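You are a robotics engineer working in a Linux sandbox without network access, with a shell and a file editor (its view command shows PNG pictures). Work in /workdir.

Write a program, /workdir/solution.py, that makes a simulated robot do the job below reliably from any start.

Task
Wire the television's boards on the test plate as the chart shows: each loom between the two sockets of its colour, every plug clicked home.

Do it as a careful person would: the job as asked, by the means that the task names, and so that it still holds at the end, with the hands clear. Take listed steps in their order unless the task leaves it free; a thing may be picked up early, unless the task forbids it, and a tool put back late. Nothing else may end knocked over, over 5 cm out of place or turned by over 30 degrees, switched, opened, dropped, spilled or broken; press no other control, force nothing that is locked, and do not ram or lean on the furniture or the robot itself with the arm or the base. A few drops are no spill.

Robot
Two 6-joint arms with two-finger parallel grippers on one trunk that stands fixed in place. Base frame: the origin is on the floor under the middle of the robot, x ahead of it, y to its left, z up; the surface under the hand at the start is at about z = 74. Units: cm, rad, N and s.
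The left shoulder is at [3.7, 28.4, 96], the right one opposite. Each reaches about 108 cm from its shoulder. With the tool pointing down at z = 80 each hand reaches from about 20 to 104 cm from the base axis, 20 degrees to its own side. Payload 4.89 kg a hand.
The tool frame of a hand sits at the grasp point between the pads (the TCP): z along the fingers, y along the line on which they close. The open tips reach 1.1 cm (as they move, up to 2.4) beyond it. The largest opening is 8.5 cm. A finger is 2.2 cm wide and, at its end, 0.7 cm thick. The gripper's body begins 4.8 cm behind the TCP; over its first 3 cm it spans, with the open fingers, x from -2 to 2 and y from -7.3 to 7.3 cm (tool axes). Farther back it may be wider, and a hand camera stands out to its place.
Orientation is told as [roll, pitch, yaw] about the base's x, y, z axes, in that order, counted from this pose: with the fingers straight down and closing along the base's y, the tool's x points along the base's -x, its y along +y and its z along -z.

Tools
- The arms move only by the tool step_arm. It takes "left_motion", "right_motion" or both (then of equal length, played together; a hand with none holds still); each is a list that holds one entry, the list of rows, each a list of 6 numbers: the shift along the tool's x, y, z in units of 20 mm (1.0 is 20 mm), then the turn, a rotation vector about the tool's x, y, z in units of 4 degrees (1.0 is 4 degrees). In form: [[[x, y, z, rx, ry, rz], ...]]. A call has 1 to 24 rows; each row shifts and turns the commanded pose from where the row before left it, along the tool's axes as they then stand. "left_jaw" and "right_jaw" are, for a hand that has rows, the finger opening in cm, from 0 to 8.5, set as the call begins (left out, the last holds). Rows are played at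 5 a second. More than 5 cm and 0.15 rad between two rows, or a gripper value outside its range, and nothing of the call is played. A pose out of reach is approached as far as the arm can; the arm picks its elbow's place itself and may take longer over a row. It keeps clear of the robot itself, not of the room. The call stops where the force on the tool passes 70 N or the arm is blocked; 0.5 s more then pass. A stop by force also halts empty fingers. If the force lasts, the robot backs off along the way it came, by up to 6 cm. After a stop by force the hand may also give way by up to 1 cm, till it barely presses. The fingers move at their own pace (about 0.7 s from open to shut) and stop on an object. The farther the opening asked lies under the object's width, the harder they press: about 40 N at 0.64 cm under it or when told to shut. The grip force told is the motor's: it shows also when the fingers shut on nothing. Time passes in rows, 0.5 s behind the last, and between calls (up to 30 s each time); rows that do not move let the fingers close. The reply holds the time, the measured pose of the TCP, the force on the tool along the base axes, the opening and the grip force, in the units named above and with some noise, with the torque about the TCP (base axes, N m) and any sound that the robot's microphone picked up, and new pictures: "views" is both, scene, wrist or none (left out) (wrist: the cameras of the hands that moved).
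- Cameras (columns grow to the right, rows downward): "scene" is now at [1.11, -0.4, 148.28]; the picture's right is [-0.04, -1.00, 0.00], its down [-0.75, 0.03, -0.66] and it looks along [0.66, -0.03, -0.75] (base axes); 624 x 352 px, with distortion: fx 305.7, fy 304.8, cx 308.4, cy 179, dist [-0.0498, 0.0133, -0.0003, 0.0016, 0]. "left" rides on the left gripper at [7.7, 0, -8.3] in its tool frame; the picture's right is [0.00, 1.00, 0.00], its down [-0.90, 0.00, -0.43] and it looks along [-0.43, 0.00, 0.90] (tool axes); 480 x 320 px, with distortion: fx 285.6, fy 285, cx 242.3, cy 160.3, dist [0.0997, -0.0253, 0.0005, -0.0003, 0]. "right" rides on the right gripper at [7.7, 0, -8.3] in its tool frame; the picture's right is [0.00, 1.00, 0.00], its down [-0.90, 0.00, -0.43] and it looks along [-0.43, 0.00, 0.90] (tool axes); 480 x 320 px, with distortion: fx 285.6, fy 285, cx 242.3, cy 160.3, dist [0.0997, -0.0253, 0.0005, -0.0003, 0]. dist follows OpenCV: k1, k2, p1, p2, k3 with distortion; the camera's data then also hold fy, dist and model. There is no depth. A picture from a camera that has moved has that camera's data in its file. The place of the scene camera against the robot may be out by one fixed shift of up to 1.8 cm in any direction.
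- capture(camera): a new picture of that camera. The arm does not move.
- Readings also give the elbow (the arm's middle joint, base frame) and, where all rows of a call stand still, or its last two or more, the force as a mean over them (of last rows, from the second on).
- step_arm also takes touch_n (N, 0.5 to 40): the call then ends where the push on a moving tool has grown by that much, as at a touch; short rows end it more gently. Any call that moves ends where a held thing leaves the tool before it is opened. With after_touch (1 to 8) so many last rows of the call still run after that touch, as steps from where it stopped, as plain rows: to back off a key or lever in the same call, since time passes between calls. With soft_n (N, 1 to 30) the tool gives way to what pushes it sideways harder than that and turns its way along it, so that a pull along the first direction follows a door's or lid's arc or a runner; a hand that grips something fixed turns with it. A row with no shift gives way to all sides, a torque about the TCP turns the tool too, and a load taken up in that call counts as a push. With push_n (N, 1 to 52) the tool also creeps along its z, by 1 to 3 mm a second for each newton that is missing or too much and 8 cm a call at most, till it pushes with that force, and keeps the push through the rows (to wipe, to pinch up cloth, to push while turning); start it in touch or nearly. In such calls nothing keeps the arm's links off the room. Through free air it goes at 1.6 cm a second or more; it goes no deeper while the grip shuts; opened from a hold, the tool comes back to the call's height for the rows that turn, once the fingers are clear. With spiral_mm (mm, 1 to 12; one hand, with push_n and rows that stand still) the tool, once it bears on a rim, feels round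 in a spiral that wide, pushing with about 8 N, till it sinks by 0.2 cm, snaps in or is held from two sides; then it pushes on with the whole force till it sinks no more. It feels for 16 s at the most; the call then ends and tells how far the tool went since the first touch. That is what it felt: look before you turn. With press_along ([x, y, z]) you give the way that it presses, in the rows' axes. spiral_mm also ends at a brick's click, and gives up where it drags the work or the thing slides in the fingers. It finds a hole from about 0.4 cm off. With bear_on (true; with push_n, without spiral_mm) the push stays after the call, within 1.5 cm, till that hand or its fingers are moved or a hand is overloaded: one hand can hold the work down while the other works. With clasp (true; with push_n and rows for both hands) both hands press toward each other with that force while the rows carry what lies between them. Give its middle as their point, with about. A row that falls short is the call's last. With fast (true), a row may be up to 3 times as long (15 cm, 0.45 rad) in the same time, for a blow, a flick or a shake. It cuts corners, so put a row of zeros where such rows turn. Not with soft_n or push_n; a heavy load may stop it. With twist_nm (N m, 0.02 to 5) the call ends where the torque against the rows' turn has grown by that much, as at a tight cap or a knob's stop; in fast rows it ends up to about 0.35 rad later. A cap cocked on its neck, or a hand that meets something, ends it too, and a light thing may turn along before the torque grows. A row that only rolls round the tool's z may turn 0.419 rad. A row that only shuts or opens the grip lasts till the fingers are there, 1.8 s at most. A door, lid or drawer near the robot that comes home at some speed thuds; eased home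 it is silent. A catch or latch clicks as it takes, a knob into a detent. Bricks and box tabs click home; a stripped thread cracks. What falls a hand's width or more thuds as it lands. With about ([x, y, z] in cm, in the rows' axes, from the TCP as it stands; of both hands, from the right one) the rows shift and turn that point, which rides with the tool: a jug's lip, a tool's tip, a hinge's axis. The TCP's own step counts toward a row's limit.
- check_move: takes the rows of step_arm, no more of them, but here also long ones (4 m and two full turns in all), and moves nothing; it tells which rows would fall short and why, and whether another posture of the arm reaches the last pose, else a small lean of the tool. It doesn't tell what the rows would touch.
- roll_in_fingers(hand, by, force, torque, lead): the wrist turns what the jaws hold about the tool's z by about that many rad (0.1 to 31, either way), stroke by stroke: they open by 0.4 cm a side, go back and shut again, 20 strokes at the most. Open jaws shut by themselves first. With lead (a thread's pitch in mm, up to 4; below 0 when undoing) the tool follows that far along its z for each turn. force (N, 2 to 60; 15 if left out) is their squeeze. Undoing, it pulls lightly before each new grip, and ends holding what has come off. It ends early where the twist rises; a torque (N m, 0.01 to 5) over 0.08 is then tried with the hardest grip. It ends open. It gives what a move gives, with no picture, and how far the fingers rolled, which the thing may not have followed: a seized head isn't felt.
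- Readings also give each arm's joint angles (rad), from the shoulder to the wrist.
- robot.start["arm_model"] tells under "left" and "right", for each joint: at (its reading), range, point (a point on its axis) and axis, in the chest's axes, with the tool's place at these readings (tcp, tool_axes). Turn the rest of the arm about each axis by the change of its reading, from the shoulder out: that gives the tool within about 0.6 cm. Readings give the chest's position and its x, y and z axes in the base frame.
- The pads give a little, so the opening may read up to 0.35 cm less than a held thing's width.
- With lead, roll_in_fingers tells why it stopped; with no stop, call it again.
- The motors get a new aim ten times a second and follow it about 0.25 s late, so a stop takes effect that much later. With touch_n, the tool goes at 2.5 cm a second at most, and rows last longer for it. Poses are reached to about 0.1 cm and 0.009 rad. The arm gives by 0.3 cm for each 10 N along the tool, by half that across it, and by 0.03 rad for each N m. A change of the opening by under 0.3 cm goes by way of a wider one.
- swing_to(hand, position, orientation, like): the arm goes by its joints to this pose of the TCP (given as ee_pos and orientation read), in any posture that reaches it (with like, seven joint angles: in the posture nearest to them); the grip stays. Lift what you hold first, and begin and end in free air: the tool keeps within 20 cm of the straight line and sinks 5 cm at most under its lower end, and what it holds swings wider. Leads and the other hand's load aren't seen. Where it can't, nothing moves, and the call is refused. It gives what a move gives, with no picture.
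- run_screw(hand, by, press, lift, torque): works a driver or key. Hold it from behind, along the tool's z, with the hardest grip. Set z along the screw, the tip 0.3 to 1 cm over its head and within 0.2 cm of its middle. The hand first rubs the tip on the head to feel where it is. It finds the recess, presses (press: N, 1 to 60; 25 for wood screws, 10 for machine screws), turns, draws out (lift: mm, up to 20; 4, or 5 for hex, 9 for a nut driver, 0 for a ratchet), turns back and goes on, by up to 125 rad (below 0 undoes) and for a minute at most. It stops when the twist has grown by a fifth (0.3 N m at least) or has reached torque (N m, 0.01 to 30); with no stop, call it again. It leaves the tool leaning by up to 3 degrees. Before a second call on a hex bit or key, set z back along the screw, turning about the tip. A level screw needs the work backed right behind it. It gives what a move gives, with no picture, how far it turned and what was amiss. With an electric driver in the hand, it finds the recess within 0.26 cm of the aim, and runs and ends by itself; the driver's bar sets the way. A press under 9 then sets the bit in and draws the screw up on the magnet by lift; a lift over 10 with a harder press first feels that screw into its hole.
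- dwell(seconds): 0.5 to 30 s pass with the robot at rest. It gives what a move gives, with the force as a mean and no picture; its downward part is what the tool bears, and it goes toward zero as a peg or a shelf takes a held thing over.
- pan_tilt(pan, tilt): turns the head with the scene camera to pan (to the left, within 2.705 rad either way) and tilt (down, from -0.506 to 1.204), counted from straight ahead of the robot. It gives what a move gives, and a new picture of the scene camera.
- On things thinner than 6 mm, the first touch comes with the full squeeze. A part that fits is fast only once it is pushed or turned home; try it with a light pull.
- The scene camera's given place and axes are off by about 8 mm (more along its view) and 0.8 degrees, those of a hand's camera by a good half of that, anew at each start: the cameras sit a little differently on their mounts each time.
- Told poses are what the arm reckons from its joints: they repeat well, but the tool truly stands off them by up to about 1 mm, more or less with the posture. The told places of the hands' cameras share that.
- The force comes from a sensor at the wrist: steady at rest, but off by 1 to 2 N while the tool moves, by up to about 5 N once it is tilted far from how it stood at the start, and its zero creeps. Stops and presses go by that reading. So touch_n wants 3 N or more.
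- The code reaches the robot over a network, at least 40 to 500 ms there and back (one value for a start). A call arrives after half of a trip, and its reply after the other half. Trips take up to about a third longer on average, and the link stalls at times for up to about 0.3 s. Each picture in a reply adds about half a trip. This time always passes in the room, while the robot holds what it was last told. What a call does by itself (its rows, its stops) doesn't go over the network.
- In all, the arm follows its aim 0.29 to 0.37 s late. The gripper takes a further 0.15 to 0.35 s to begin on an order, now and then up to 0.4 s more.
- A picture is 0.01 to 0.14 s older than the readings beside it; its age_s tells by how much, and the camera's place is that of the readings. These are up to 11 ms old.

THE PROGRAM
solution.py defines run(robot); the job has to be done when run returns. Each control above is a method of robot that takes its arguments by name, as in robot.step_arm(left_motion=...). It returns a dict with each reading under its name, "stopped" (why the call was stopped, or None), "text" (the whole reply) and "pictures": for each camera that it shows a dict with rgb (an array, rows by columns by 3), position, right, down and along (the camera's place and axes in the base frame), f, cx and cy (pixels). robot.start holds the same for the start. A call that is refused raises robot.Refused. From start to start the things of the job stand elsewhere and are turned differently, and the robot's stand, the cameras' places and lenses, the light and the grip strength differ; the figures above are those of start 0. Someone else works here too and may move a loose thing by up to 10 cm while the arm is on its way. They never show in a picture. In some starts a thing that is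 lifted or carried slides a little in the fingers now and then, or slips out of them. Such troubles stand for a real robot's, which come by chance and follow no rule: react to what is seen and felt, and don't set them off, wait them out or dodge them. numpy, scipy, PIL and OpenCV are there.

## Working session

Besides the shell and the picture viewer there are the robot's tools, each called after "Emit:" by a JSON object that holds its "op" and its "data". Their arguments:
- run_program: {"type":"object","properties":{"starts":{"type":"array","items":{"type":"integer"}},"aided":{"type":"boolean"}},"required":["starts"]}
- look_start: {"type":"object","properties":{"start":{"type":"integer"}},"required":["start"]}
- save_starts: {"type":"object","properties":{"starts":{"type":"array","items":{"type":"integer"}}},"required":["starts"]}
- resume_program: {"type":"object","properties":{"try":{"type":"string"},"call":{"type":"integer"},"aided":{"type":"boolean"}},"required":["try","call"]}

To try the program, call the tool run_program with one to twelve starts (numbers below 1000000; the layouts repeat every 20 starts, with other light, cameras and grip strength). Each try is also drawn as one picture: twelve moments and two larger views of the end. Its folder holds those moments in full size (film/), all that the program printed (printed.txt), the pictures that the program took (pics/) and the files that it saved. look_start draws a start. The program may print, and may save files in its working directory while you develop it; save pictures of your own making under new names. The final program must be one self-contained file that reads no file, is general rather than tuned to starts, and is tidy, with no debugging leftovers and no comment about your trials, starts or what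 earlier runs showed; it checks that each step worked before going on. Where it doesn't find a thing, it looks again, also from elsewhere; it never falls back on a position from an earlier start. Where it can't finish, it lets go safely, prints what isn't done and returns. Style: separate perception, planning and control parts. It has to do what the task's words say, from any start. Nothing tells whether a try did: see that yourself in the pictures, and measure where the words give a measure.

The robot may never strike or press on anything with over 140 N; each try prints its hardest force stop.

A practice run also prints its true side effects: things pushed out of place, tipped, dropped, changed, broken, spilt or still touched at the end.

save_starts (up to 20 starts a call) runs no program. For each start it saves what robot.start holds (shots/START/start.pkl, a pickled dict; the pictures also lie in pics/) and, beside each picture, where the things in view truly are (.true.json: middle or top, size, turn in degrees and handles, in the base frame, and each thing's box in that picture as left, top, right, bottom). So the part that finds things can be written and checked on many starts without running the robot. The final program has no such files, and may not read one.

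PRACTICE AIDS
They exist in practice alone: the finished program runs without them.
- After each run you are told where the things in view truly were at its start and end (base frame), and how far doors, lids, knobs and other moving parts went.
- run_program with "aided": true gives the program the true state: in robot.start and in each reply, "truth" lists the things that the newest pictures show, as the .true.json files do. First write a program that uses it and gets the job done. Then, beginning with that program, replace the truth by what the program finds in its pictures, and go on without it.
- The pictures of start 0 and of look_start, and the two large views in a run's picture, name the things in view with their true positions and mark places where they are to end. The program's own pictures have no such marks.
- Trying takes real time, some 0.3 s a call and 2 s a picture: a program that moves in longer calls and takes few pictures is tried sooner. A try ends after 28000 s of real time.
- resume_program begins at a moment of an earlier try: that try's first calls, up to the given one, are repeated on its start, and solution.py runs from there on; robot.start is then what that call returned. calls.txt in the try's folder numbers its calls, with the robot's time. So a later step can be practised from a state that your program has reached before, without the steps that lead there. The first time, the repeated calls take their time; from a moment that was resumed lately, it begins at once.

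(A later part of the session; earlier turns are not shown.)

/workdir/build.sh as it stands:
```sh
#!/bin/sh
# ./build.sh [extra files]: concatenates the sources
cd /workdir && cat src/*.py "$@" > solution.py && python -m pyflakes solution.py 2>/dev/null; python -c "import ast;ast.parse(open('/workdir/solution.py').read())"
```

```bash
cd /workdir; cat src/a_head.py src/f_arm.py; cat dev.py; cat tmp/mk.py tmp/ed.py
```

```text
"""Wire the television's boards: five looms, ten plugs, each clicked into a socket of its colour.

The plugs lie flat and the sockets face up, so a plug is taken by its narrow sides with the
hand leaning over its lead, turned tongue-down and pressed home.  The loom's other plug is
stood on its tongue on the way, and is then fetched from there.

Parts: the workpieces' shapes, PERCEPTION, PLANNING, CONTROL, THE JOB.  Units: cm, rad, N.
"""
import contextlib
import functools
import itertools
import math
from dataclasses import dataclass, replace

import cv2
import numpy as np
from scipy.optimize import least_squares
from scipy.spatial import cKDTree
from scipy.spatial.transform import Rotation

X, Y, Z = np.eye(3)
HANDS = ("left", "right")
TABLE_Z = 74.0

# The test plate in its own frame: origin on the table under its middle, axes as on the chart.
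PLATE_HALF = (11.8, 19.0)
PLATE_TOP, BOARD_Z = 0.5, 1.45
GREEN_BOARDS = ((-11.0, -0.6, -18.3, 2.1), (1.3, 7.0, -4.5, 3.4), (0.9, 9.9, -18.5, -13.7))
BROWN_BOARDS = ((-11.0, 4.9, 4.8, 18.2), (1.8, 7.1, -12.1, -6.1))
# The plate itself and what stands on it, as x from, x to, y from, y to, top.
PLATE_PARTS = (
    (-PLATE_HALF[0], PLATE_HALF[0], -PLATE_HALF[1], PLATE_HALF[1], PLATE_TOP),
    *((*board, BOARD_Z) for board in GREEN_BOARDS + BROWN_BOARDS),
    (8.1, 10.5, -4.2, 18.2, BOARD_Z), (8.9, 10.0, -2.0, 9.2, 1.8),              # backlight strip, its lamps
    (-3.0, -1.0, -13.2, -9.9, 2.25), (-8.3, -6.0, -6.6, -4.3, 1.6),             # tuner can, processor
    (1.6, 3.9, 13.0, 17.0, 3.2), (-4.1, -0.8, 12.9, 16.4, 3.5),                 # heat sink, transformer
    (-8.2, -6.2, 14.5, 16.5, 3.9), (-8.3, -7.3, 12.5, 13.5, 2.6), (-3.7, -2.7, 8.6, 11.1, 2.6),  # capacitors
    (7.6, 11.2, -12.7, -6.1, 2.1), (7.9, 9.2, -18.2, -14.4, 2.4),               # loudspeaker, keys
)
# Middles of the socket mouths.  The looms are wired in this order.
SOCKETS = {
    "blue": ((5.0, -0.5, 2.67), (-2.5, -5.5, 2.67)),
    "green": ((5.5, -9.0, 2.67), (-7.5, -10.5, 2.67)),
    "orange": ((4.5, -16.0, 2.67), (-5.0, -15.8, 2.67)),
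    "yellow": ((9.4, 14.0, 2.67), (1.2, 8.0, 2.67)),
    "red": ((-7.5, 8.0, 2.67), (-7.5, -0.5, 2.67)),
}
SOCKET_HALF_THICK, SOCKET_WALL = 0.7, 0.2

# The chart leans back from its foot.
CHART_HALF_WIDTH, CHART_LENGTH, CHART_LEAN = 21.0, 29.7, math.radians(25)
CLOTH_COLOUR = "orange"

# A plug in its own frame: x out of its broad face, y across its width, z towards the tongue.
PLUG_WIDTH = {"orange": 2.1, "green": 1.5, "blue": 2.8, "yellow": 1.8, "red": 2.4}
PLUG_HALF_THICK = 0.5
PLUG_BACK, PLUG_FRONT, PLUG_TIP = -1.35, 0.65, 1.35
LEAD_RADIUS, LEAD_LENGTH = 0.2, 26.0


def unit(v):
    v = np.asarray(v, float)
    return v / np.linalg.norm(v)


def turn(rotvec):
    return Rotation.from_rotvec(rotvec).as_matrix()


def rotvec_of(matrix):
    return Rotation.from_matrix(matrix).as_rotvec()


@dataclass(frozen=True)
class Pose:
    """A frame: its origin p and the matrix R whose columns are its axes."""
    p: np.ndarray
    R: np.ndarray

    def __matmul__(self, other):
        return Pose(self.p + self.R @ other.p, self.R @ other.R)

    def inverse(self):
        return Pose(-self.R.T @ self.p, self.R.T)

    def apply(self, points):
        return np.asarray(points, float) @ self.R.T + self.p

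    def local(self, points):
        return (np.asarray(points, float) - self.p) @ self.R

    def shifted(self, by):
        return Pose(self.p + by, self.R)

    def nudged(self, twist):
        """Shifted by twist[:3] and turned by twist[3:], both in its own axes."""
        return self @ Pose(np.asarray(twist[:3], float), turn(twist[3:]))

    def towards(self, other, share):
        spin = turn(share * rotvec_of(self.R.T @ other.R))
        return Pose(self.p + share * (other.p - self.p), self.R @ spin)

    def gap(self, other):
        """Distance and angle to another pose."""
        return (float(np.linalg.norm(other.p - self.p)),
                float(np.linalg.norm(rotvec_of(self.R.T @ other.R))))

    def near(self, other, distance, angle):
        return bool(np.all(np.less(self.gap(other), (distance, angle))))


# =============================================================================================
# CONTROL
# =============================================================================================

class Trouble(Exception):
    """A step did not work."""


class OutOfReach(Trouble):
    """The arm has gone as far as it can."""


def rows_from(start, poses):
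    """The rows of step_arm that lead from `start` through the poses."""
    steps = (a.inverse() @ b for a, b in zip([start] + poses, poses))
    return [[float(v) for v in (*step.p / 2, *np.degrees(rotvec_of(step.R)) / 4)] for step in steps]


class Arm:
    """One arm.  It keeps its commanded pose and, to be able to go back, the trail of earlier ones."""

    def __init__(self, robot, hand, readings):
        self.robot, self.hand, self.readings = robot, hand, readings
        self.side = 1 if hand == "left" else -1
        self.aim, self.jaw, self.trail = self.pose, WIDE_OPEN, []
        self.heard, self.held_width = [], None

    @property
    def pose(self):
        spin = Rotation.from_euler("xyz", self.readings[self.hand + "_orientation"]).as_matrix()
        return Pose(np.array(self.readings[self.hand + "_ee_pos"], float), spin @ TOOL_DOWN)

    @property
    def opening(self):
        return self.readings[self.hand + "_grip_width"]

    @property
    def winding(self):
        """How far the tool is rolled about its z from the middle of the wrist's range."""
        return -self.side * self.readings[self.hand + "_joint angles"][-1]

    def reaches(self, poses):
        """Whether the arm can go through these poses, in straight lines from where it is."""
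        try:
            reply = self.robot.check_move(**{self.hand + "_motion": [rows_from(self.aim, list(poses))]})
        except self.robot.Refused:
            return False
        return "short" not in reply["text"]

    def play(self, poses, jaw=None, rest=0, **feel):
        """Play poses, one a row, then `rest` still rows.  Returns why it stopped early, or None.

        Rows are relative, so their errors add up: a hand at rest takes its measured pose as its aim.
        """
        poses = list(poses)
        poses += [poses[-1] if poses else self.aim] * rest
        for first in range(0, len(poses), 24):
            part = poses[first:first + 24]
            order = {self.hand + "_motion": [rows_from(self.aim, part)], **feel}
            if jaw is not None:
                order[self.hand + "_jaw"] = self.jaw = float(jaw)
                self.held_width = None
            try:
                reply = self.robot.step_arm(**order)
            except self.robot.Refused as refusal:
                raise Trouble(f"the {self.hand} arm refused a move: {refusal}")
            self.readings.update(reply)
            self.heard += [line for line in reply["text"].splitlines() if "heard" in line]
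            stopped = reply["stopped"] or ("out of reach" if "out of reach" in reply["text"] else None)
            if self.held_width and self.opening < self.held_width - 0.2:
                self.held_width, stopped = None, "what it held has slipped"
            self.aim = self.pose if stopped else part[-1]
            if stopped:
                return stopped
        if rest:
            self.aim = self.pose
        return None

    def go(self, waypoints, step=3.0, angle=0.12, **options):
        """Straight from waypoint to waypoint; anything that stops the arm is Trouble."""
        poses = [self.aim]
        for waypoint in waypoints:
            poses += between(poses[-1], waypoint, step, angle)
        stopped = self.play(poses[1:], **options)
        if stopped:
            self.trail += poses[:1 + min(range(len(poses)), key=lambda k: sum(poses[k].gap(self.aim)))]
            raise (OutOfReach if stopped == "out of reach" else Trouble)(f"the {self.hand} arm was stopped: {stopped}")
        self.trail += poses[:-1]

    def go_towards(self, waypoints, **options):
        """As near to each waypoint in turn as the arm reaches."""
        for waypoint in waypoints:
            with contextlib.suppress(OutOfReach):
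                self.go([waypoint], **options)

    def retrace(self, higher):
        """Back along the trail, so much higher, leaving out stretches that are out of reach."""
        trail = [pose.shifted(higher * Z) for pose in reversed(self.trail)]
        for first in range(0, len(trail), 6):
            with contextlib.suppress(OutOfReach):
                self.go(trail[first:first + 6], step=2.0)
        self.trail = []

    def creep_to(self, goal):
        """Slowly to a pose, or till the tool touches something.  Returns whether it touched."""
        return bool(self.play(between(self.aim, goal, 0.3), touch_n=6))

    def set_jaw(self, jaw):
        self.play([], jaw=jaw, rest=6)

    def grip(self, width):
        """Shut the fingers on a thing of this width; from here on a slip stops the arm."""
        self.set_jaw(0)
        self.trail = []
        if not -0.25 < self.opening - width < (0.12 if width > 1 else 0.4):
            raise Trouble(f"the fingers shut to {self.opening:.2f} cm on a width of {width:.2f} cm")
        self.held_width = self.opening

    def press_down(self, spiral_mm):
        """Feel for the hole under the held thing and press it in.  Returns whether it clicked."""
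        before = len(self.heard)
        self.play([], rest=5, push_n=22, spiral_mm=spiral_mm, press_along=[float(v) for v in self.aim.R.T @ -Z])
        return any("snap" in sound or "click" in sound for sound in self.heard[before:])

    def picture(self):
        return self.robot.capture(camera=self.hand)["pictures"][self.hand]




# ---------------------------------------------------------------- development wrapper
import pickle, time as _time, traceback
np.set_printoptions(formatter={'float':lambda x:('%.2f'%x).replace('-0.00','0').replace('0.00','0')},linewidth=200)
LOG=open('log.txt','w')
def log(*a): print(*a,file=LOG,flush=True)
class Spy:
    def __init__(s,robot):
        s.robot=robot; s.start=robot.start; s.Refused=robot.Refused; s.truth=robot.start.get('truth'); s.n=0; s.tag=''; s.job=None
    def __getattr__(s,name):
        f=getattr(s.robot,name)
        def g(**kw):
            r=f(**kw); s.n+=1
            if r.get('truth'): s.truth=r['truth']
            if name=='step_arm':
                ex=[l for l in r['text'].split('\n') if not l.startswith(('left_','right_','chest','head pan','time','left joints','right joints'))]
                ex=[e for e in ex if not e.startswith(('the left tool went','the right tool went','heard: snap','stops so far')) and 'it sank and bears' not in e]
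                if ex: log('      [%d]'%s.n,[e[:220] for e in ex])
            if name=='check_move' and 'short' in r['text']: log('      [%d] check:'%s.n,r['text'][:160].replace('\n',' '))
            for c,p in (r.get('pictures') or {}).items():
                q=dict(p); q['tag']=s.tag; q['cam']=c; q['truth']=r.get('truth'); j=s.job; b=j and j.bench
                if b: q.update(plate=(b.plate.p,b.plate.R),mount=dict(b.survey.mount),chart=b.chart and (b.chart.p,b.chart.R),home=set(b.home),sway=dict(b.sway),loose={k:(v.p,v.R) for k,v in b.loose.items()},tool=c in j.arms and (j.arms[c].pose.p,j.arms[c].pose.R))
                pickle.dump(q,open('p%03d_%s.pkl'%(s.n,s.tag),'wb'))
            return r
        return g
    def things(s,pre):
        t=s.truth or []
        t=t['things'] if isinstance(t,dict) else t
        return [x for x in t if x['name'].startswith(pre)]
SPY=None
Arm.force=property(lambda s:np.array(s.readings[s.hand+'_wrist_force'],float))
def show(v):
    if isinstance(v,Pose):
        P=SPY.job.bench.plate if SPY.job.bench else Pose(np.zeros(3),np.eye(3))
        return 'P(%s a%s n%s)'%(P.local(v.p),P.R.T@v.R[:,2],P.R.T@v.R[:,0])
    if isinstance(v,Grasp): return 'G(slant%.0f at%s play%.2f c%.2f)'%(np.degrees(np.arcsin(np.clip(v.hold.R[2,2],-1,1))),v.hold.apply([0,0,finger_reach(v.width)]),v.play,v.cost)
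    if isinstance(v,Arm): return v.hand
    if isinstance(v,(list,tuple)): return '['+' '.join(show(x) for x in v[:4])+']'
    if isinstance(v,float): return '%.2f'%v
    if isinstance(v,(str,int,bool,type(None))): return str(v)
    if isinstance(v,np.ndarray) and v.size<7: return str(v)
    return '.'
class T(tuple):
    def __new__(c,*a): return tuple.__new__(c,a)
    def __repr__(s): return '%s y%.0f t%.0f'%s
def tell(c):
    P=SPY.job.bench.plate
    return [T(P.local(x['centre']),x['yaw'],x['tilt']) for x in SPY.things(c+' plug')]
def wrap(cls,name,tag=True,ret=True,args=True):
    f=getattr(cls,name)
    def g(self,*a,**k):
        old=SPY.tag; c=[x for x in a if isinstance(x,str)]
        if tag: SPY.tag=(c[0][0]+'_' if c else '')+name
        if args: log('[%d] %s'%(SPY.n,name),*([show(x) for x in a] if name!='shift_plug' else [len(a[3])]))
        try: r=f(self,*a,**k)
        except Trouble as t: log('   TROUBLE in',name,t); raise
        finally: SPY.tag=old
        if ret and r is not None: log('   %s ->'%name,show(r))
        if name in('look_closely','search') and SPY.truth: log('   truth',tell(c[0]))
        if name in('shift_plug',) and SPY.truth: SPY.capture(camera='scene'); log('   truth',tell(c[0]))
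        if name=='inspect': log('   missing',[(c,k) for c in SOCKETS for k in self.bench.empty(c)])
        if name=='plug_in' and SPY.truth: log('   truth',tell(c[0]))
        if name=='close_on': log('   opening %.2f off'%a[0].opening,a[0].pose.p-(a[1]@a[2].hold).p)
        if name=='find_bench': log('   plate',(b:=self.bench).plate.p,np.degrees(rotvec_of(b.plate.R)[2]).round(2),'chart',b.chart and b.chart.p,[len(x[2]) for x in b.survey.sightings])
        return r
    setattr(cls,name,g)
for _n in 'find_bench look_closely search close_on plug_in shift_plug lay_ready untangle set_down_anew first_plug second_plug let_go inspect'.split():
    if hasattr(Job,_n): wrap(Job,_n)
wrap(Job,'look_over',args=False)
_wo=Room.way_out
def _way_out(self,tool,o):
    r=_wo(self,tool,o)
    if len(r)>1: log('   way_out',len(r),r[-2].p-tool.p,'tool z',tool.R[:,2])
    return r
Room.way_out=_way_out
_pf=Job.plan_first
def _plan_first(self,arm,c,plug,twin,stand):
    r=_pf(self,arm,c,plug,twin,stand); log('   plan_first',show(plug),'twin',plug.local(twin.p),stand,r and 'swing %.0f top %.0f'%(np.degrees(np.arccos(np.clip(plug.R[:,2]@(r[1][1]@r[0].hold.inverse()).R[:,0],-1,1))),r[2][0].p[2]-76)); return r
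Job.plan_first=_plan_first
_go=Arm.go
def _go2(self,waypoints,**k):
    if SPY.tag.endswith('first_plug') and k=={'step':1.0} and len(waypoints)==2:
        c=[c for c in SOCKETS if c[0]==SPY.tag[0]][0]; old=SPY.tag; SPY.tag=c[0]+'_hang'
        if SPY.truth: self.picture()
        SPY.tag=old; t=tell(c)
        if len(t)==2: t.sort(key=lambda x:-x[0][2]); log('   hang',t[1][0]-t[0][0],t)
    return _go(self,waypoints,**k)
Arm.go=_go2
_his=height_in_socket
def height_in_socket(m,v,seat):
    r=_his(m,v,seat); log('   height',m.colour,SPY.job.bench.plate.local(seat.p)[:2],'%.2f %.2f'%r) if r[0]>0.3 else 0; return r

_pd=Arm.press_down
def _press(self,*a):
    p=self.pose.p; r=_pd(self,*a); log('   press',a,r,'went',self.pose.p-p,'force',self.force,'opening %.2f'%self.opening); return r
Arm.press_down=_press
_rf=PlugModel.refine
def _refine(self,views,pose,spread,*a,**k):
    r=_rf(self,views,pose,spread,*a,**k)
    if traceback.extract_stack()[-2].name not in('search','find_anyhow','settled','<genexpr>'):
        d=pose.inverse()@r[0]; log('   refine %.2f by'%r[1],d.p,np.degrees(rotvec_of(d.R)).round(0),show(r[0]),'truth',[t for t in tell(self.colour) if np.linalg.norm(t[0]-SPY.job.bench.plate.local(r[0].p))<2][:1])
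    return r
PlugModel.refine=_refine
_init=Job.__init__
def _jinit(self,robot): _init(self,robot); SPY.job=self
Job.__init__=_jinit
_run=run
def run(robot):
    global SPY
    SPY=Spy(robot); t=_time.time()
    try: _run(SPY)
    finally: log('real time %.0f s'%(_time.time()-t))
import pickle,sys,numpy as np
def header(f):
    q=pickle.load(open(f,'rb'))
    state=dict(plate=[x.tolist() for x in q['plate']],chart=[x.tolist() for x in q['chart']],mount={k:v.tolist() for k,v in q['mount'].items()},home=q['home'],sway=q['sway'],loose={k:[x.tolist() for x in v] for k,v in q['loose'].items()})
    return '''
STATE=%r
def restore(robot):
    job=Job(robot); job.bench=b=Bench(Pose(*map(np.array,STATE['plate'])),Pose(*map(np.array,STATE['chart']))); b.survey.mount={k:np.array(v) for k,v in STATE['mount'].items()}
    b.home=set(STATE['home']); b.sway=dict(STATE['sway']); b.loose={k:Pose(*map(np.array,v)) for k,v in STATE['loose'].items()}
    for arm in job.arms.values(): arm.jaw=0 if robot.start[arm.hand+'_gripper_force']>5 else round(min(arm.opening,8.5),2)
    return job,b
'''%state
open('tmp/x1.py','w').write(header(sys.argv[1])+sys.stdin.read())
def sub(path,old,new):
    s=open(path).read(); assert s.count(old)==1,(path,old,s.count(old)); open(path,'w').write(s.replace(old,new))
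def span(path,a,b,new):
    s=open(path).read(); i=s.index(a); j=s.index(b,i); open(path,'w').write(s[:i]+new+s[j:])
H,B,C,P,A,J=['/workdir/src/'+f for f in 'a_head.py b_plate.py c_plug.py e_plan.py f_arm.py g_job.py'.split()]
```

```bash
cd /workdir; ./build.sh; cp solution.py final_v9.py; rm -rf src_v9; cp -r src src_v9; wc -l solution.py; grep -n "truth\|pickle\|open(" solution.py
```

```text
1866 solution.py
```

Emit:
{"op": "run_program", "data": {"starts": [87,91,93,94,95,96,97,99,200,207,218,121]}}

```text
start 87: the program ran to its end; ended at 609 s after 301 calls; force stops 0; side effects: none; picture: runs/076_start87/film.png
truly, at the start (base frame, cm): red loom middle [62.4, 31.9, 74.3]; red plug middle [61.9, 23.4, 74.5], turned -63.0 degrees; red plug middle [66.4, 24.4, 74.5], turned -126.0 degrees; yellow loom middle [80.8, 31.2, 74.3]; yellow plug middle [76.4, 23.9, 74.5], turned 43.0 degrees; yellow plug middle [80.8, 22.6, 74.5], turned 91.0 degrees; blue loom middle [80.0, -35.5, 74.3]; blue plug middle [75.3, -28.4, 74.5], turned 102.0 degrees; blue plug middle [79.6, -26.9, 74.5], turned 120.0 degrees; green loom middle [63.5, -21.9, 74.3]; green plug middle [57.5, -15.8, 74.5], turned -43.0 degrees; green plug middle [61.5, -13.6, 74.5], turned -75.0 degrees; orange loom middle [91.9, -33.6, 74.3]; orange plug middle [92.6, -25.0, 74.5], turned -9.0 degrees; orange plug middle [96.9, -26.6, 74.5], turned -136.0 degrees
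truly, at the end (base frame, cm): red loom middle [71.4, 2.3, 85.3]; red plug middle [71.0, 7.0, 77.2], turned -179.0 degrees; red plug middle [71.0, -1.5, 77.2], turned 180.0 degrees; yellow loom middle [83.3, 11.5, 84.6]; yellow plug middle [79.7, 7.0, 77.2], turned -180.0 degrees; yellow plug middle [87.9, 13.0, 77.3], turned -180.0 degrees; blue loom middle [79.1, -2.1, 84.5]; blue plug middle [83.5, -1.5, 77.3], turned -179.0 degrees; blue plug middle [76.0, -6.5, 77.2], turned 180.0 degrees; green loom middle [77.9, -12.2, 84.7]; green plug middle [71.0, -11.5, 77.3], turned 179.0 degrees; green plug middle [84.0, -10.0, 77.3], turned 179.0 degrees; orange loom middle [78.5, -18.4, 84.9]; orange plug middle [73.5, -16.8, 77.2], turned 180.0 degrees; orange plug middle [83.0, -17.0, 77.2], turned 179.0 degrees
All five looms are wired.

start 91: the program ran to its end; ended at 597 s after 260 calls; force stops 0; side effects: none; picture: runs/076_start91/film.png
truly, at the start (base frame, cm): red loom middle [56.8, 27.2, 74.3]; red plug middle [51.1, 20.7, 74.5], turned -102.0 degrees; red plug middle [55.2, 18.7, 74.5], turned -165.0 degrees; yellow loom middle [67.9, 29.5, 74.3]; yellow plug middle [66.3, 21.1, 74.5], turned 63.0 degrees; yellow plug middle [70.9, 21.5, 74.5], turned 111.0 degrees; blue loom middle [67.0, -41.3, 74.3]; blue plug middle [66.1, -32.7, 74.5], turned 74.0 degrees; blue plug middle [70.6, -33.5, 74.5], turned 93.0 degrees; green loom middle [51.5, -38.9, 74.3]; green plug middle [51.3, -30.3, 74.5], turned -86.0 degrees; green plug middle [55.8, -31.5, 74.5], turned -118.0 degrees; orange loom middle [79.4, -40.8, 74.3]; orange plug middle [78.2, -32.3, 74.5], turned 4.0 degrees; orange plug middle [82.7, -32.9, 74.5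], turned -123.0 degrees
truly, at the end (base frame, cm): red loom middle [61.1, -2.7, 85.4]; red plug middle [61.0, 2.0, 77.3], turned 180.0 degrees; red plug middle [61.0, -6.5, 77.2], turned -180.0 degrees; yellow loom middle [73.2, 6.6, 84.6]; yellow plug middle [69.7, 2.0, 77.2], turned -180.0 degrees; yellow plug middle [77.9, 8.0, 77.2], turned 178.0 degrees; blue loom middle [69.2, -6.9, 84.4]; blue plug middle [73.5, -6.5, 77.3], turned -180.0 degrees; blue plug middle [66.0, -11.5, 77.2], turned 180.0 degrees; green loom middle [67.8, -17.2, 84.7]; green plug middle [61.0, -16.5, 77.2], turned 179.0 degrees; green plug middle [74.0, -15.0, 77.3], turned 179.0 degrees; orange loom middle [68.5, -23.6, 84.8]; orange plug middle [63.5, -21.8, 77.2], turned -180.0 degrees; orange plug middle [73.0, -22.0, 77.3], turned 180.0 degrees
All five looms are wired.

start 93: the program ran to its end; ended at 500 s after 260 calls; force stops 0; side effects: none; picture: runs/076_start93/film.png
truly, at the start (base frame, cm): red loom middle [41.6, 38.5, 74.3]; red plug middle [42.4, 29.9, 74.5], turned -55.0 degrees; red plug middle [46.7, 31.6, 74.5], turned -118.0 degrees; yellow loom middle [74.9, 43.1, 74.3]; yellow plug middle [69.3, 36.5, 74.5], turned 34.0 degrees; yellow plug middle [73.5, 34.6, 74.5], turned 81.0 degrees; blue loom middle [58.4, -27.1, 74.3]; blue plug middle [60.4, -18.8, 74.5], turned 55.0 degrees; blue plug middle [64.4, -21.0, 74.5], turned 73.0 degrees; green loom middle [41.9, -10.0, 74.3]; green plug middle [39.5, -1.8, 74.5], turned -71.0 degrees; green plug middle [44.1, -1.7, 74.5], turned -103.0 degrees; orange loom middle [72.0, -23.7, 74.3]; orange plug middle [72.2, -15.1, 74.5], turned -6.0 degrees; orange plug middle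 [76.6, -16.4, 74.5], turned -133.0 degrees; wiring chart middle [92.2, 9.9, 87.3], turned -89.0 degrees
truly, at the end (base frame, cm): red loom middle [56.2, 12.2, 85.4]; red plug middle [56.0, 17.0, 77.2], turned -180.0 degrees; red plug middle [56.0, 8.5, 77.3], turned -180.0 degrees; yellow loom middle [68.3, 21.4, 84.6]; yellow plug middle [64.7, 17.0, 77.3], turned -179.0 degrees; yellow plug middle [72.9, 23.0, 77.2], turned -178.0 degrees; blue loom middle [64.2, 8.1, 84.4]; blue plug middle [68.5, 8.5, 77.2], turned 179.0 degrees; blue plug middle [61.0, 3.5, 77.2], turned -179.0 degrees; green loom middle [62.9, -2.3, 84.6]; green plug middle [56.0, -1.5, 77.3], turned 178.0 degrees; green plug middle [69.0, 0.0, 77.3], turned 178.0 degrees; orange loom middle [63.5, -8.7, 84.8]; orange plug middle [58.5, -6.8, 77.2], turned 180.0 degrees; orange plug middle [68.0, -7.0, 77.2], turned -179.0 degrees; screen cloth middle [75.9, 62.8, 75.3], its own corners [[64.1, 52.4, 74.1], [85.2, 52.4, 74.1], [86.9, 72.1, 74.4], [65.1, 72.6, 74.2]], 43% lying open
All five looms are wired.

start 94: the program ran to its end; ended at 577 s after 259 calls; force stops 0; side effects: none; picture: runs/076_start94/film.png
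truly, at the start (base frame, cm): red loom middle [54.6, 28.1, 74.3]; red plug middle [55.6, 19.6, 74.5], turned -54.0 degrees; red plug middle [59.9, 21.3, 74.5], turned -116.0 degrees; yellow loom middle [69.2, 27.3, 74.3]; yellow plug middle [70.7, 18.8, 74.5], turned 84.0 degrees; yellow plug middle [74.9, 20.8, 74.5], turned 132.0 degrees; blue loom middle [75.0, -36.6, 74.3]; blue plug middle [71.9, -28.6, 74.5], turned 89.0 degrees; blue plug middle [76.5, -28.1, 74.5], turned 107.0 degrees; green loom middle [54.8, -36.9, 74.3]; green plug middle [51.9, -28.8, 74.5], turned -67.0 degrees; green plug middle [56.5, -28.5, 74.5], turned -99.0 degrees; orange loom middle [83.4, -40.7, 74.3]; orange plug middle [78.5, -33.6, 74.5], turned 30.0 degrees; orange plug middle [82.9, -32.1, 74.5], turned -97.0 degrees; wiring chart middle [96.0, -12.0, 87.3], turned -91.0 degrees
truly, at the end (base frame, cm): red loom middle [61.5, -2.7, 85.3]; red plug middle [61.0, 2.0, 77.2], turned -179.0 degrees; red plug middle [61.0, -6.5, 77.2], turned 180.0 degrees; yellow loom middle [73.2, 6.7, 84.5]; yellow plug middle [69.7, 2.0, 77.3], turned -180.0 degrees; yellow plug middle [77.9, 8.0, 77.3], turned -179.0 degrees; blue loom middle [69.2, -7.0, 84.5]; blue plug middle [73.5, -6.5, 77.2], turned 180.0 degrees; blue plug middle [66.0, -11.5, 77.2], turned -179.0 degrees; green loom middle [67.8, -17.2, 84.7]; green plug middle [61.0, -16.5, 77.2], turned 178.0 degrees; green plug middle [74.0, -15.0, 77.3], turned 179.0 degrees; orange loom middle [68.5, -23.3, 84.9]; orange plug middle [63.5, -21.8, 77.2], turned -179.0 degrees; orange plug middle [73.0, -22.0, 77.3], turned -180.0 degrees
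All five looms are wired.

start 95: the program ran to its end; ended at 584 s after 294 calls; force stops 0; side effects: none; picture: runs/076_start95/film.png
truly, at the start (base frame, cm): red loom middle [45.1, 37.1, 74.3]; red plug middle [41.2, 29.4, 74.5], turned -87.0 degrees; red plug middle [45.8, 28.5, 74.5], turned -149.0 degrees; yellow loom middle [59.1, 37.3, 74.3]; yellow plug middle [59.9, 28.8, 74.5], turned 79.0 degrees; yellow plug middle [64.2, 30.4, 74.5], turned 127.0 degrees; blue loom middle [56.5, -29.8, 74.3]; blue plug middle [56.9, -21.2, 74.5], turned 65.0 degrees; blue plug middle [61.3, -22.7, 74.5], turned 84.0 degrees; green loom middle [38.8, -19.0, 74.3]; green plug middle [36.8, -10.7, 74.5], turned -73.0 degrees; green plug middle [41.4, -10.8, 74.5], turned -105.0 degrees; orange loom middle [75.8, -28.6, 74.3]; orange plug middle [73.5, -20.3, 74.5], turned 11.0 degrees; orange plug middle [78.1, -20.4, 74.5], turned -116.0 degrees; wiring chart middle [85.3, 4.9, 87.3], turned -94.0 degrees
truly, at the end (base frame, cm): red loom middle [51.5, 7.3, 85.4]; red plug middle [51.0, 12.0, 77.3], turned 180.0 degrees; red plug middle [51.0, 3.5, 77.2], turned -180.0 degrees; yellow loom middle [63.1, 16.6, 84.5]; yellow plug middle [59.7, 12.0, 77.2], turned -180.0 degrees; yellow plug middle [67.9, 18.0, 77.3], turned -179.0 degrees; blue loom middle [59.2, 3.1, 84.5]; blue plug middle [63.5, 3.5, 77.2], turned 179.0 degrees; blue plug middle [56.0, -1.5, 77.2], turned -179.0 degrees; green loom middle [57.8, -7.3, 84.6]; green plug middle [51.0, -6.5, 77.2], turned 179.0 degrees; green plug middle [64.0, -5.0, 77.3], turned 179.0 degrees; orange loom middle [58.5, -13.2, 85.0]; orange plug middle [53.5, -11.8, 77.2],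 turned 179.0 degrees; orange plug middle [63.0, -12.0, 77.3], turned 179.0 degrees; screen cloth middle [70.9, 57.8, 75.3], its own corners [[59.1, 47.4, 74.1], [80.2, 47.4, 74.1], [81.9, 67.1, 74.4], [60.1, 67.6, 74.2]], 43% lying open
All five looms are wired.

start 96: the program ran to its end; ended at 516 s after 260 calls; force stops 0; side effects: none; picture: runs/076_start96/film.png
truly, at the start (base frame, cm): red loom middle [63.1, 30.7, 74.3]; red plug middle [64.4, 22.2, 74.5], turned -51.0 degrees; red plug middle [68.6, 24.1, 74.5], turned -114.0 degrees; yellow loom middle [85.3, 30.1, 74.3]; yellow plug middle [82.3, 22.0, 74.5], turned 54.0 degrees; yellow plug middle [86.9, 21.6, 74.5], turned 101.0 degrees; blue loom middle [74.9, -31.5, 74.3]; blue plug middle [72.5, -23.3, 74.5], turned 84.0 degrees; blue plug middle [77.2, -23.2, 74.5], turned 103.0 degrees; green loom middle [67.3, -33.4, 74.3]; green plug middle [62.4, -26.4, 74.5], turned -53.0 degrees; green plug middle [66.8, -24.9, 74.5], turned -84.0 degrees; orange loom middle [81.3, -38.0, 74.3]; orange plug middle [79.1, -29.7, 74.5], turned 11.0 degrees; orange plug middle [83.7, -29.7, 74.5], turned -116.0 degrees
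truly, at the end (base frame, cm): red loom middle [66.3, 2.3, 85.3]; red plug middle [66.0, 7.0, 77.2], turned -179.0 degrees; red plug middle [66.0, -1.5, 77.2], turned -180.0 degrees; yellow loom middle [78.2, 11.5, 84.6]; yellow plug middle [74.7, 7.0, 77.2], turned 180.0 degrees; yellow plug middle [82.9, 13.0, 77.3], turned -179.0 degrees; blue loom middle [74.2, -1.9, 84.5]; blue plug middle [78.5, -1.5, 77.2], turned 179.0 degrees; blue plug middle [71.0, -6.5, 77.3], turned 179.0 degrees; green loom middle [72.9, -12.2, 84.6]; green plug middle [66.0, -11.5, 77.3], turned 179.0 degrees; green plug middle [79.0, -10.0, 77.3], turned 178.0 degrees; orange loom middle [73.5, -18.6, 84.8]; orange plug middle [68.5, -16.8, 77.2], turned -180.0 degrees; orange plug middle [78.0, -17.0, 77.3], turned 179.0 degrees
All five looms are wired.

start 97: the program ran to its end; ended at 494 s after 260 calls; force stops 0; side effects: none; picture: runs/076_start97/film.png
truly, at the start (base frame, cm): red loom middle [56.6, 38.7, 74.3]; red plug middle [55.2, 30.2, 74.5], turned -70.0 degrees; red plug middle [59.8, 30.7, 74.5], turned -133.0 degrees; yellow loom middle [81.0, 42.9, 74.3]; yellow plug middle [76.2, 35.8, 74.5], turned 40.0 degrees; yellow plug middle [80.6, 34.4, 74.5], turned 87.0 degrees; blue loom middle [76.8, -24.0, 74.3]; blue plug middle [72.6, -16.5, 74.5], turned 97.0 degrees; blue plug middle [77.0, -15.4, 74.5], turned 116.0 degrees; green loom middle [59.9, -21.0, 74.3]; green plug middle [53.1, -15.7, 74.5], turned -35.0 degrees; green plug middle [56.8, -13.0, 74.5], turned -67.0 degrees; orange loom middle [89.8, -26.2, 74.3]; orange plug middle [86.3, -18.4, 74.5], turned 20.0 degrees; orange plug middle [90.8, -17.7, 74.5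], turned -107.0 degrees; screen cloth middle [85.9, 62.8, 75.3], its own corners [[74.1, 52.4, 74.1], [95.2, 52.4, 74.1], [96.9, 72.1, 74.4], [75.1, 72.6, 74.2]], 43% lying open
truly, at the end (base frame, cm): red loom middle [66.2, 12.3, 85.4]; red plug middle [66.0, 17.0, 77.3], turned -179.0 degrees; red plug middle [66.0, 8.5, 77.3], turned -179.0 degrees; yellow loom middle [78.3, 21.5, 84.6]; yellow plug middle [74.7, 17.0, 77.2], turned 179.0 degrees; yellow plug middle [82.9, 23.0, 77.2], turned -179.0 degrees; blue loom middle [74.3, 7.8, 84.6]; blue plug middle [78.5, 8.5, 77.2], turned 180.0 degrees; blue plug middle [71.0, 3.5, 77.2], turned -179.0 degrees; green loom middle [72.9, -2.2, 84.6]; green plug middle [66.0, -1.5, 77.2], turned -179.0 degrees; green plug middle [79.0, 0.0, 77.3], turned 180.0 degrees; orange loom middle [73.5, -8.5, 84.9]; orange plug middle [68.5, -6.8, 77.2], turned -179.0 degrees; orange plug middle [78.0, -7.0, 77.3], turned 179.0 degrees
All five looms are wired.

start 99: the program ran to its end; ended at 745 s after 380 calls; force stops 0; side effects: none; picture: runs/076_start99/film.png
truly, at the start (base frame, cm): red loom middle [58.8, 42.5, 74.3]; red plug middle [53.1, 36.1, 74.5], turned -102.0 degrees; red plug middle [57.2, 34.1, 74.5], turned -165.0 degrees; yellow loom middle [72.0, 44.7, 74.3]; yellow plug middle [66.2, 38.4, 74.5], turned 32.0 degrees; yellow plug middle [70.3, 36.3, 74.5], turned 80.0 degrees; blue loom middle [64.9, -25.0, 74.3]; blue plug middle [63.0, -16.6, 74.5], turned 81.0 degrees; blue plug middle [67.6, -16.9, 74.5], turned 99.0 degrees; green loom middle [52.9, -22.1, 74.3]; green plug middle [47.5, -15.5, 74.5], turned -47.0 degrees; green plug middle [51.7,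 -13.6, 74.5], turned -79.0 degrees; orange loom middle [86.8, -18.7, 74.3]; orange plug middle [82.2, -11.5, 74.5], turned 28.0 degrees; orange plug middle [86.6, -10.2, 74.5], turned -99.0 degrees; wiring chart middle [87.9, 17.4, 87.3], turned -93.0 degrees
truly, at the end (base frame, cm): red loom middle [56.2, 12.3, 85.4]; red plug middle [56.0, 17.0, 77.2], turned -179.0 degrees; red plug middle [56.0, 8.5, 77.2], turned 180.0 degrees; yellow loom middle [68.3, 21.5, 84.6]; yellow plug middle [64.7, 17.0, 77.2], turned 179.0 degrees; yellow plug middle [72.9, 23.0, 77.3], turned -180.0 degrees; blue loom middle [64.2, 8.1, 84.5]; blue plug middle [68.5, 8.5, 77.2], turned 179.0 degrees; blue plug middle [61.0, 3.5, 77.2], turned -179.0 degrees; green loom middle [62.8, -2.2, 84.7]; green plug middle [56.0, -1.5, 77.2], turned 179.0 degrees; green plug middle [69.0, 0.0, 77.3], turned 179.0 degrees; orange loom middle [63.5, -8.5, 84.9]; orange plug middle [58.5, -6.8, 77.2], turned 178.0 degrees; orange plug middle [68.0, -7.0, 77.2], turned 179.0 degrees; screen cloth middle [75.9, 62.8, 75.3], its own corners [[64.1, 52.4, 74.1], [85.2, 52.4, 74.1], [86.9, 72.1, 74.4], [65.1, 72.6, 74.2]], 43% lying open
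blue: the plug has slipped out of the fingers
red: the left arm was stopped: what it held has slipped
All five looms are wired.

start 200: the program ran to its end; ended at 800 s after 373 calls; force stops 0; side effects: none; picture: runs/076_start200/film.png
truly, at the start (base frame, cm): red loom middle [61.7, 23.3, 74.3]; red plug middle [61.9, 14.7, 74.5], turned -59.0 degrees; red plug middle [66.3, 16.0, 74.5], turned -121.0 degrees; yellow loom middle [75.0, 21.7, 74.3]; yellow plug middle [74.2, 13.1, 74.5], turned 69.0 degrees; yellow plug middle [78.7, 13.9, 74.5], turned 116.0 degrees; blue loom middle [70.9, -42.6, 74.3]; blue plug middle [68.6, -34.3, 74.5], turned 84.0 degrees; blue plug middle [73.2, -34.3, 74.5], turned 102.0 degrees; green loom middle [60.2, -30.0, 75.0]; green plug middle [53.9, -24.5, 74.5], turned 149.0 degrees; green plug middle [57.7, -21.9, 74.5], turned 164.0 degrees; orange loom middle [86.3, -47.6, 74.3]; orange plug middle [82.0, -40.2, 74.5], turned 26.0 degrees; orange plug middle [86.4, -39.0, 74.5], turned -101.0 degrees; wiring chart middle [101.7, -21.3, 87.3], turned -91.0 degrees
truly, at the end (base frame, cm): red loom middle [66.4, -7.7, 85.3]; red plug middle [66.0, -3.0, 77.2], turned -179.0 degrees; red plug middle [66.0, -11.5, 77.2], turned 180.0 degrees; yellow loom middle [78.3, 1.6, 84.5]; yellow plug middle [74.7, -3.0, 77.2], turned 180.0 degrees; yellow plug middle [82.9, 3.0, 77.2], turned -180.0 degrees; blue loom middle [73.8, -11.6, 83.8]; blue plug middle [78.5, -11.5, 77.2], turned -180.0 degrees; blue plug middle [71.0, -16.5, 77.2], turned -179.0 degrees; green loom middle [73.0, -21.6, 84.6]; green plug middle [66.1, -21.5, 77.3], turned -179.0 degrees; green plug middle [78.9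, -20.0, 77.4], turned 179.0 degrees; orange loom middle [73.9, -28.7, 84.8]; orange plug middle [68.5, -26.8, 77.3], turned 179.0 degrees; orange plug middle [78.1, -27.0, 77.3], turned 180.0 degrees
green: the right arm was stopped: what it held has slipped
green: the fingers shut to 1.08 cm on a width of 1.50 cm
green: the fingers shut to 0.28 cm on a width of 1.50 cm
green: the fingers shut to 1.75 cm on a width of 1.50 cm
All five looms are wired.

start 207: the program ran to its end; ended at 628 s after 298 calls; force stops 0; side effects: none; picture: runs/076_start207/film.png
truly, at the start (base frame, cm): red loom middle [62.4, 31.9, 74.3]; red plug middle [61.9, 23.4, 74.5], turned -63.0 degrees; red plug middle [66.4, 24.4, 74.5], turned -126.0 degrees; yellow loom middle [80.8, 31.2, 74.3]; yellow plug middle [76.4, 23.9, 74.5], turned 43.0 degrees; yellow plug middle [80.8, 22.6, 74.5], turned 91.0 degrees; blue loom middle [80.0, -35.5, 74.3]; blue plug middle [75.3, -28.4, 74.5], turned 102.0 degrees; blue plug middle [79.6, -26.9, 74.5], turned 120.0 degrees; green loom middle [63.5, -21.9, 74.3]; green plug middle [57.5, -15.8, 74.5], turned -43.0 degrees; green plug middle [61.5, -13.6, 74.5], turned -75.0 degrees; orange loom middle [91.9, -33.6, 74.3]; orange plug middle [92.6, -25.0, 74.5], turned -9.0 degrees; orange plug middle [96.9, -26.6, 74.5], turned -136.0 degrees
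truly, at the end (base frame, cm): red loom middle [71.2, 2.2, 85.4]; red plug middle [71.0, 7.0, 77.3], turned -179.0 degrees; red plug middle [71.0, -1.5, 77.2], turned 179.0 degrees; yellow loom middle [83.2, 11.5, 84.6]; yellow plug middle [79.7, 7.0, 77.2], turned 179.0 degrees; yellow plug middle [87.9, 13.0, 77.3], turned 180.0 degrees; blue loom middle [79.3, -2.0, 84.5]; blue plug middle [83.5, -1.5, 77.2], turned -179.0 degrees; blue plug middle [76.0, -6.5, 77.3], turned -179.0 degrees; green loom middle [77.9, -12.2, 84.6]; green plug middle [71.0, -11.5, 77.2], turned -179.0 degrees; green plug middle [84.0, -10.0, 77.3], turned 179.0 degrees; orange loom middle [78.5, -18.5, 84.9]; orange plug middle [73.5, -16.8, 77.2], turned 179.0 degrees; orange plug middle [83.0, -17.0, 77.2], turned 178.0 degrees
All five looms are wired.

start 218: the program ran to its end; ended at 826 s after 357 calls; force stops 0; side effects: none; picture: runs/076_start218/film.png
truly, at the start (base frame, cm): red loom middle [57.3, 38.0, 74.3]; red plug middle [53.5, 30.3, 74.5], turned 65.0 degrees; red plug middle [57.2, 29.8, 74.5], turned -58.0 degrees; yellow loom middle [67.6, 36.1, 74.3]; yellow plug middle [69.6, 28.2, 74.5], turned -79.0 degrees; yellow plug middle [74.0, 29.7, 74.5], turned 129.0 degrees; blue loom middle [70.5, -32.4, 74.4]; blue plug middle [70.1, -23.9, 74.6], turned 76.0 degrees; blue plug middle [73.0, -24.5, 74.5], turned 76.0 degrees; green loom middle [64.8, -28.6, 74.5]; green plug middle [58.0, -22.9, 74.5], turned 54.0 degrees; green plug middle [62.1, -20.8, 74.5], turned 34.0 degrees; orange loom middle [84.1, -26.7, 74.3]; orange plug middle [78.0, -20.7, 74.5], turned 41.0 degrees; orange plug middle [81.9, -18.4, 74.5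], turned -86.0 degrees; wiring chart middle [94.7, 6.8, 87.3], turned -90.0 degrees
truly, at the end (base frame, cm): red loom middle [61.5, 7.2, 85.3]; red plug middle [61.0, 12.0, 77.2], turned -179.0 degrees; red plug middle [61.0, 3.5, 77.3], turned -180.0 degrees; yellow loom middle [73.3, 16.6, 84.5]; yellow plug middle [69.7, 12.0, 77.2], turned -180.0 degrees; yellow plug middle [77.9, 18.0, 77.2], turned -180.0 degrees; blue loom middle [69.2, 3.1, 84.4]; blue plug middle [73.5, 3.5, 77.3], turned -180.0 degrees; blue plug middle [66.0, -1.5, 77.3], turned -179.0 degrees; green loom middle [67.7, -7.1, 84.7]; green plug middle [61.0, -6.6, 77.3], turned -179.0 degrees; green plug middle [73.9, -4.9, 77.3], turned 180.0 degrees; orange loom middle [68.6, -13.7, 84.8]; orange plug middle [63.5, -11.8, 77.3], turned -179.0 degrees; orange plug middle [73.0, -12.0, 77.2], turned 179.0 degrees
All five looms are wired.

start 121: the program ran to its end; ended at 546 s after 294 calls; force stops 0; side effects: none; picture: runs/076_start121/film.png
truly, at the start (base frame, cm): red loom middle [61.8, 37.7, 74.3]; red plug middle [58.2, 29.9, 74.5], turned -85.0 degrees; red plug middle [62.8, 29.2, 74.5], turned -148.0 degrees; yellow loom middle [75.7, 35.4, 74.3]; yellow plug middle [73.7, 27.1, 74.5], turned 60.0 degrees; yellow plug middle [78.2, 27.2, 74.5], turned 108.0 degrees; blue loom middle [73.8, -30.8, 74.3]; blue plug middle [72.2, -22.4, 74.5], turned 79.0 degrees; blue plug middle [76.8, -22.7, 74.5], turned 97.0 degrees; green loom middle [66.1, -29.6, 74.3]; green plug middle [62.1, -22.1, 74.5], turned -59.0 degrees; green plug middle [66.6, -21.0, 74.5], turned -91.0 degrees; orange loom middle [87.9, -27.1, 74.3]; orange plug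 middle [81.5, -21.4, 74.5], turned 45.0 degrees; orange plug middle [85.3, -18.9, 74.5], turned -82.0 degrees
truly, at the end (base frame, cm): red loom middle [66.2, 7.3, 85.4]; red plug middle [66.0, 12.0, 77.3], turned 180.0 degrees; red plug middle [66.0, 3.5, 77.2], turned 180.0 degrees; yellow loom middle [78.2, 16.6, 84.6]; yellow plug middle [74.7, 12.0, 77.2], turned -180.0 degrees; yellow plug middle [82.9, 18.0, 77.3], turned -179.0 degrees; blue loom middle [74.3, 2.9, 84.5]; blue plug middle [78.5, 3.5, 77.2], turned 180.0 degrees; blue plug middle [71.0, -1.5, 77.2], turned -179.0 degrees; green loom middle [72.9, -7.2, 84.7]; green plug middle [66.0, -6.5, 77.2], turned 178.0 degrees; green plug middle [79.0, -5.0, 77.2], turned 179.0 degrees; orange loom middle [73.5, -13.5, 84.9]; orange plug middle [68.5, -11.8, 77.2], turned 179.0 degrees; orange plug middle [78.0, -12.0, 77.3], turned 180.0 degrees
All five looms are wired.
```

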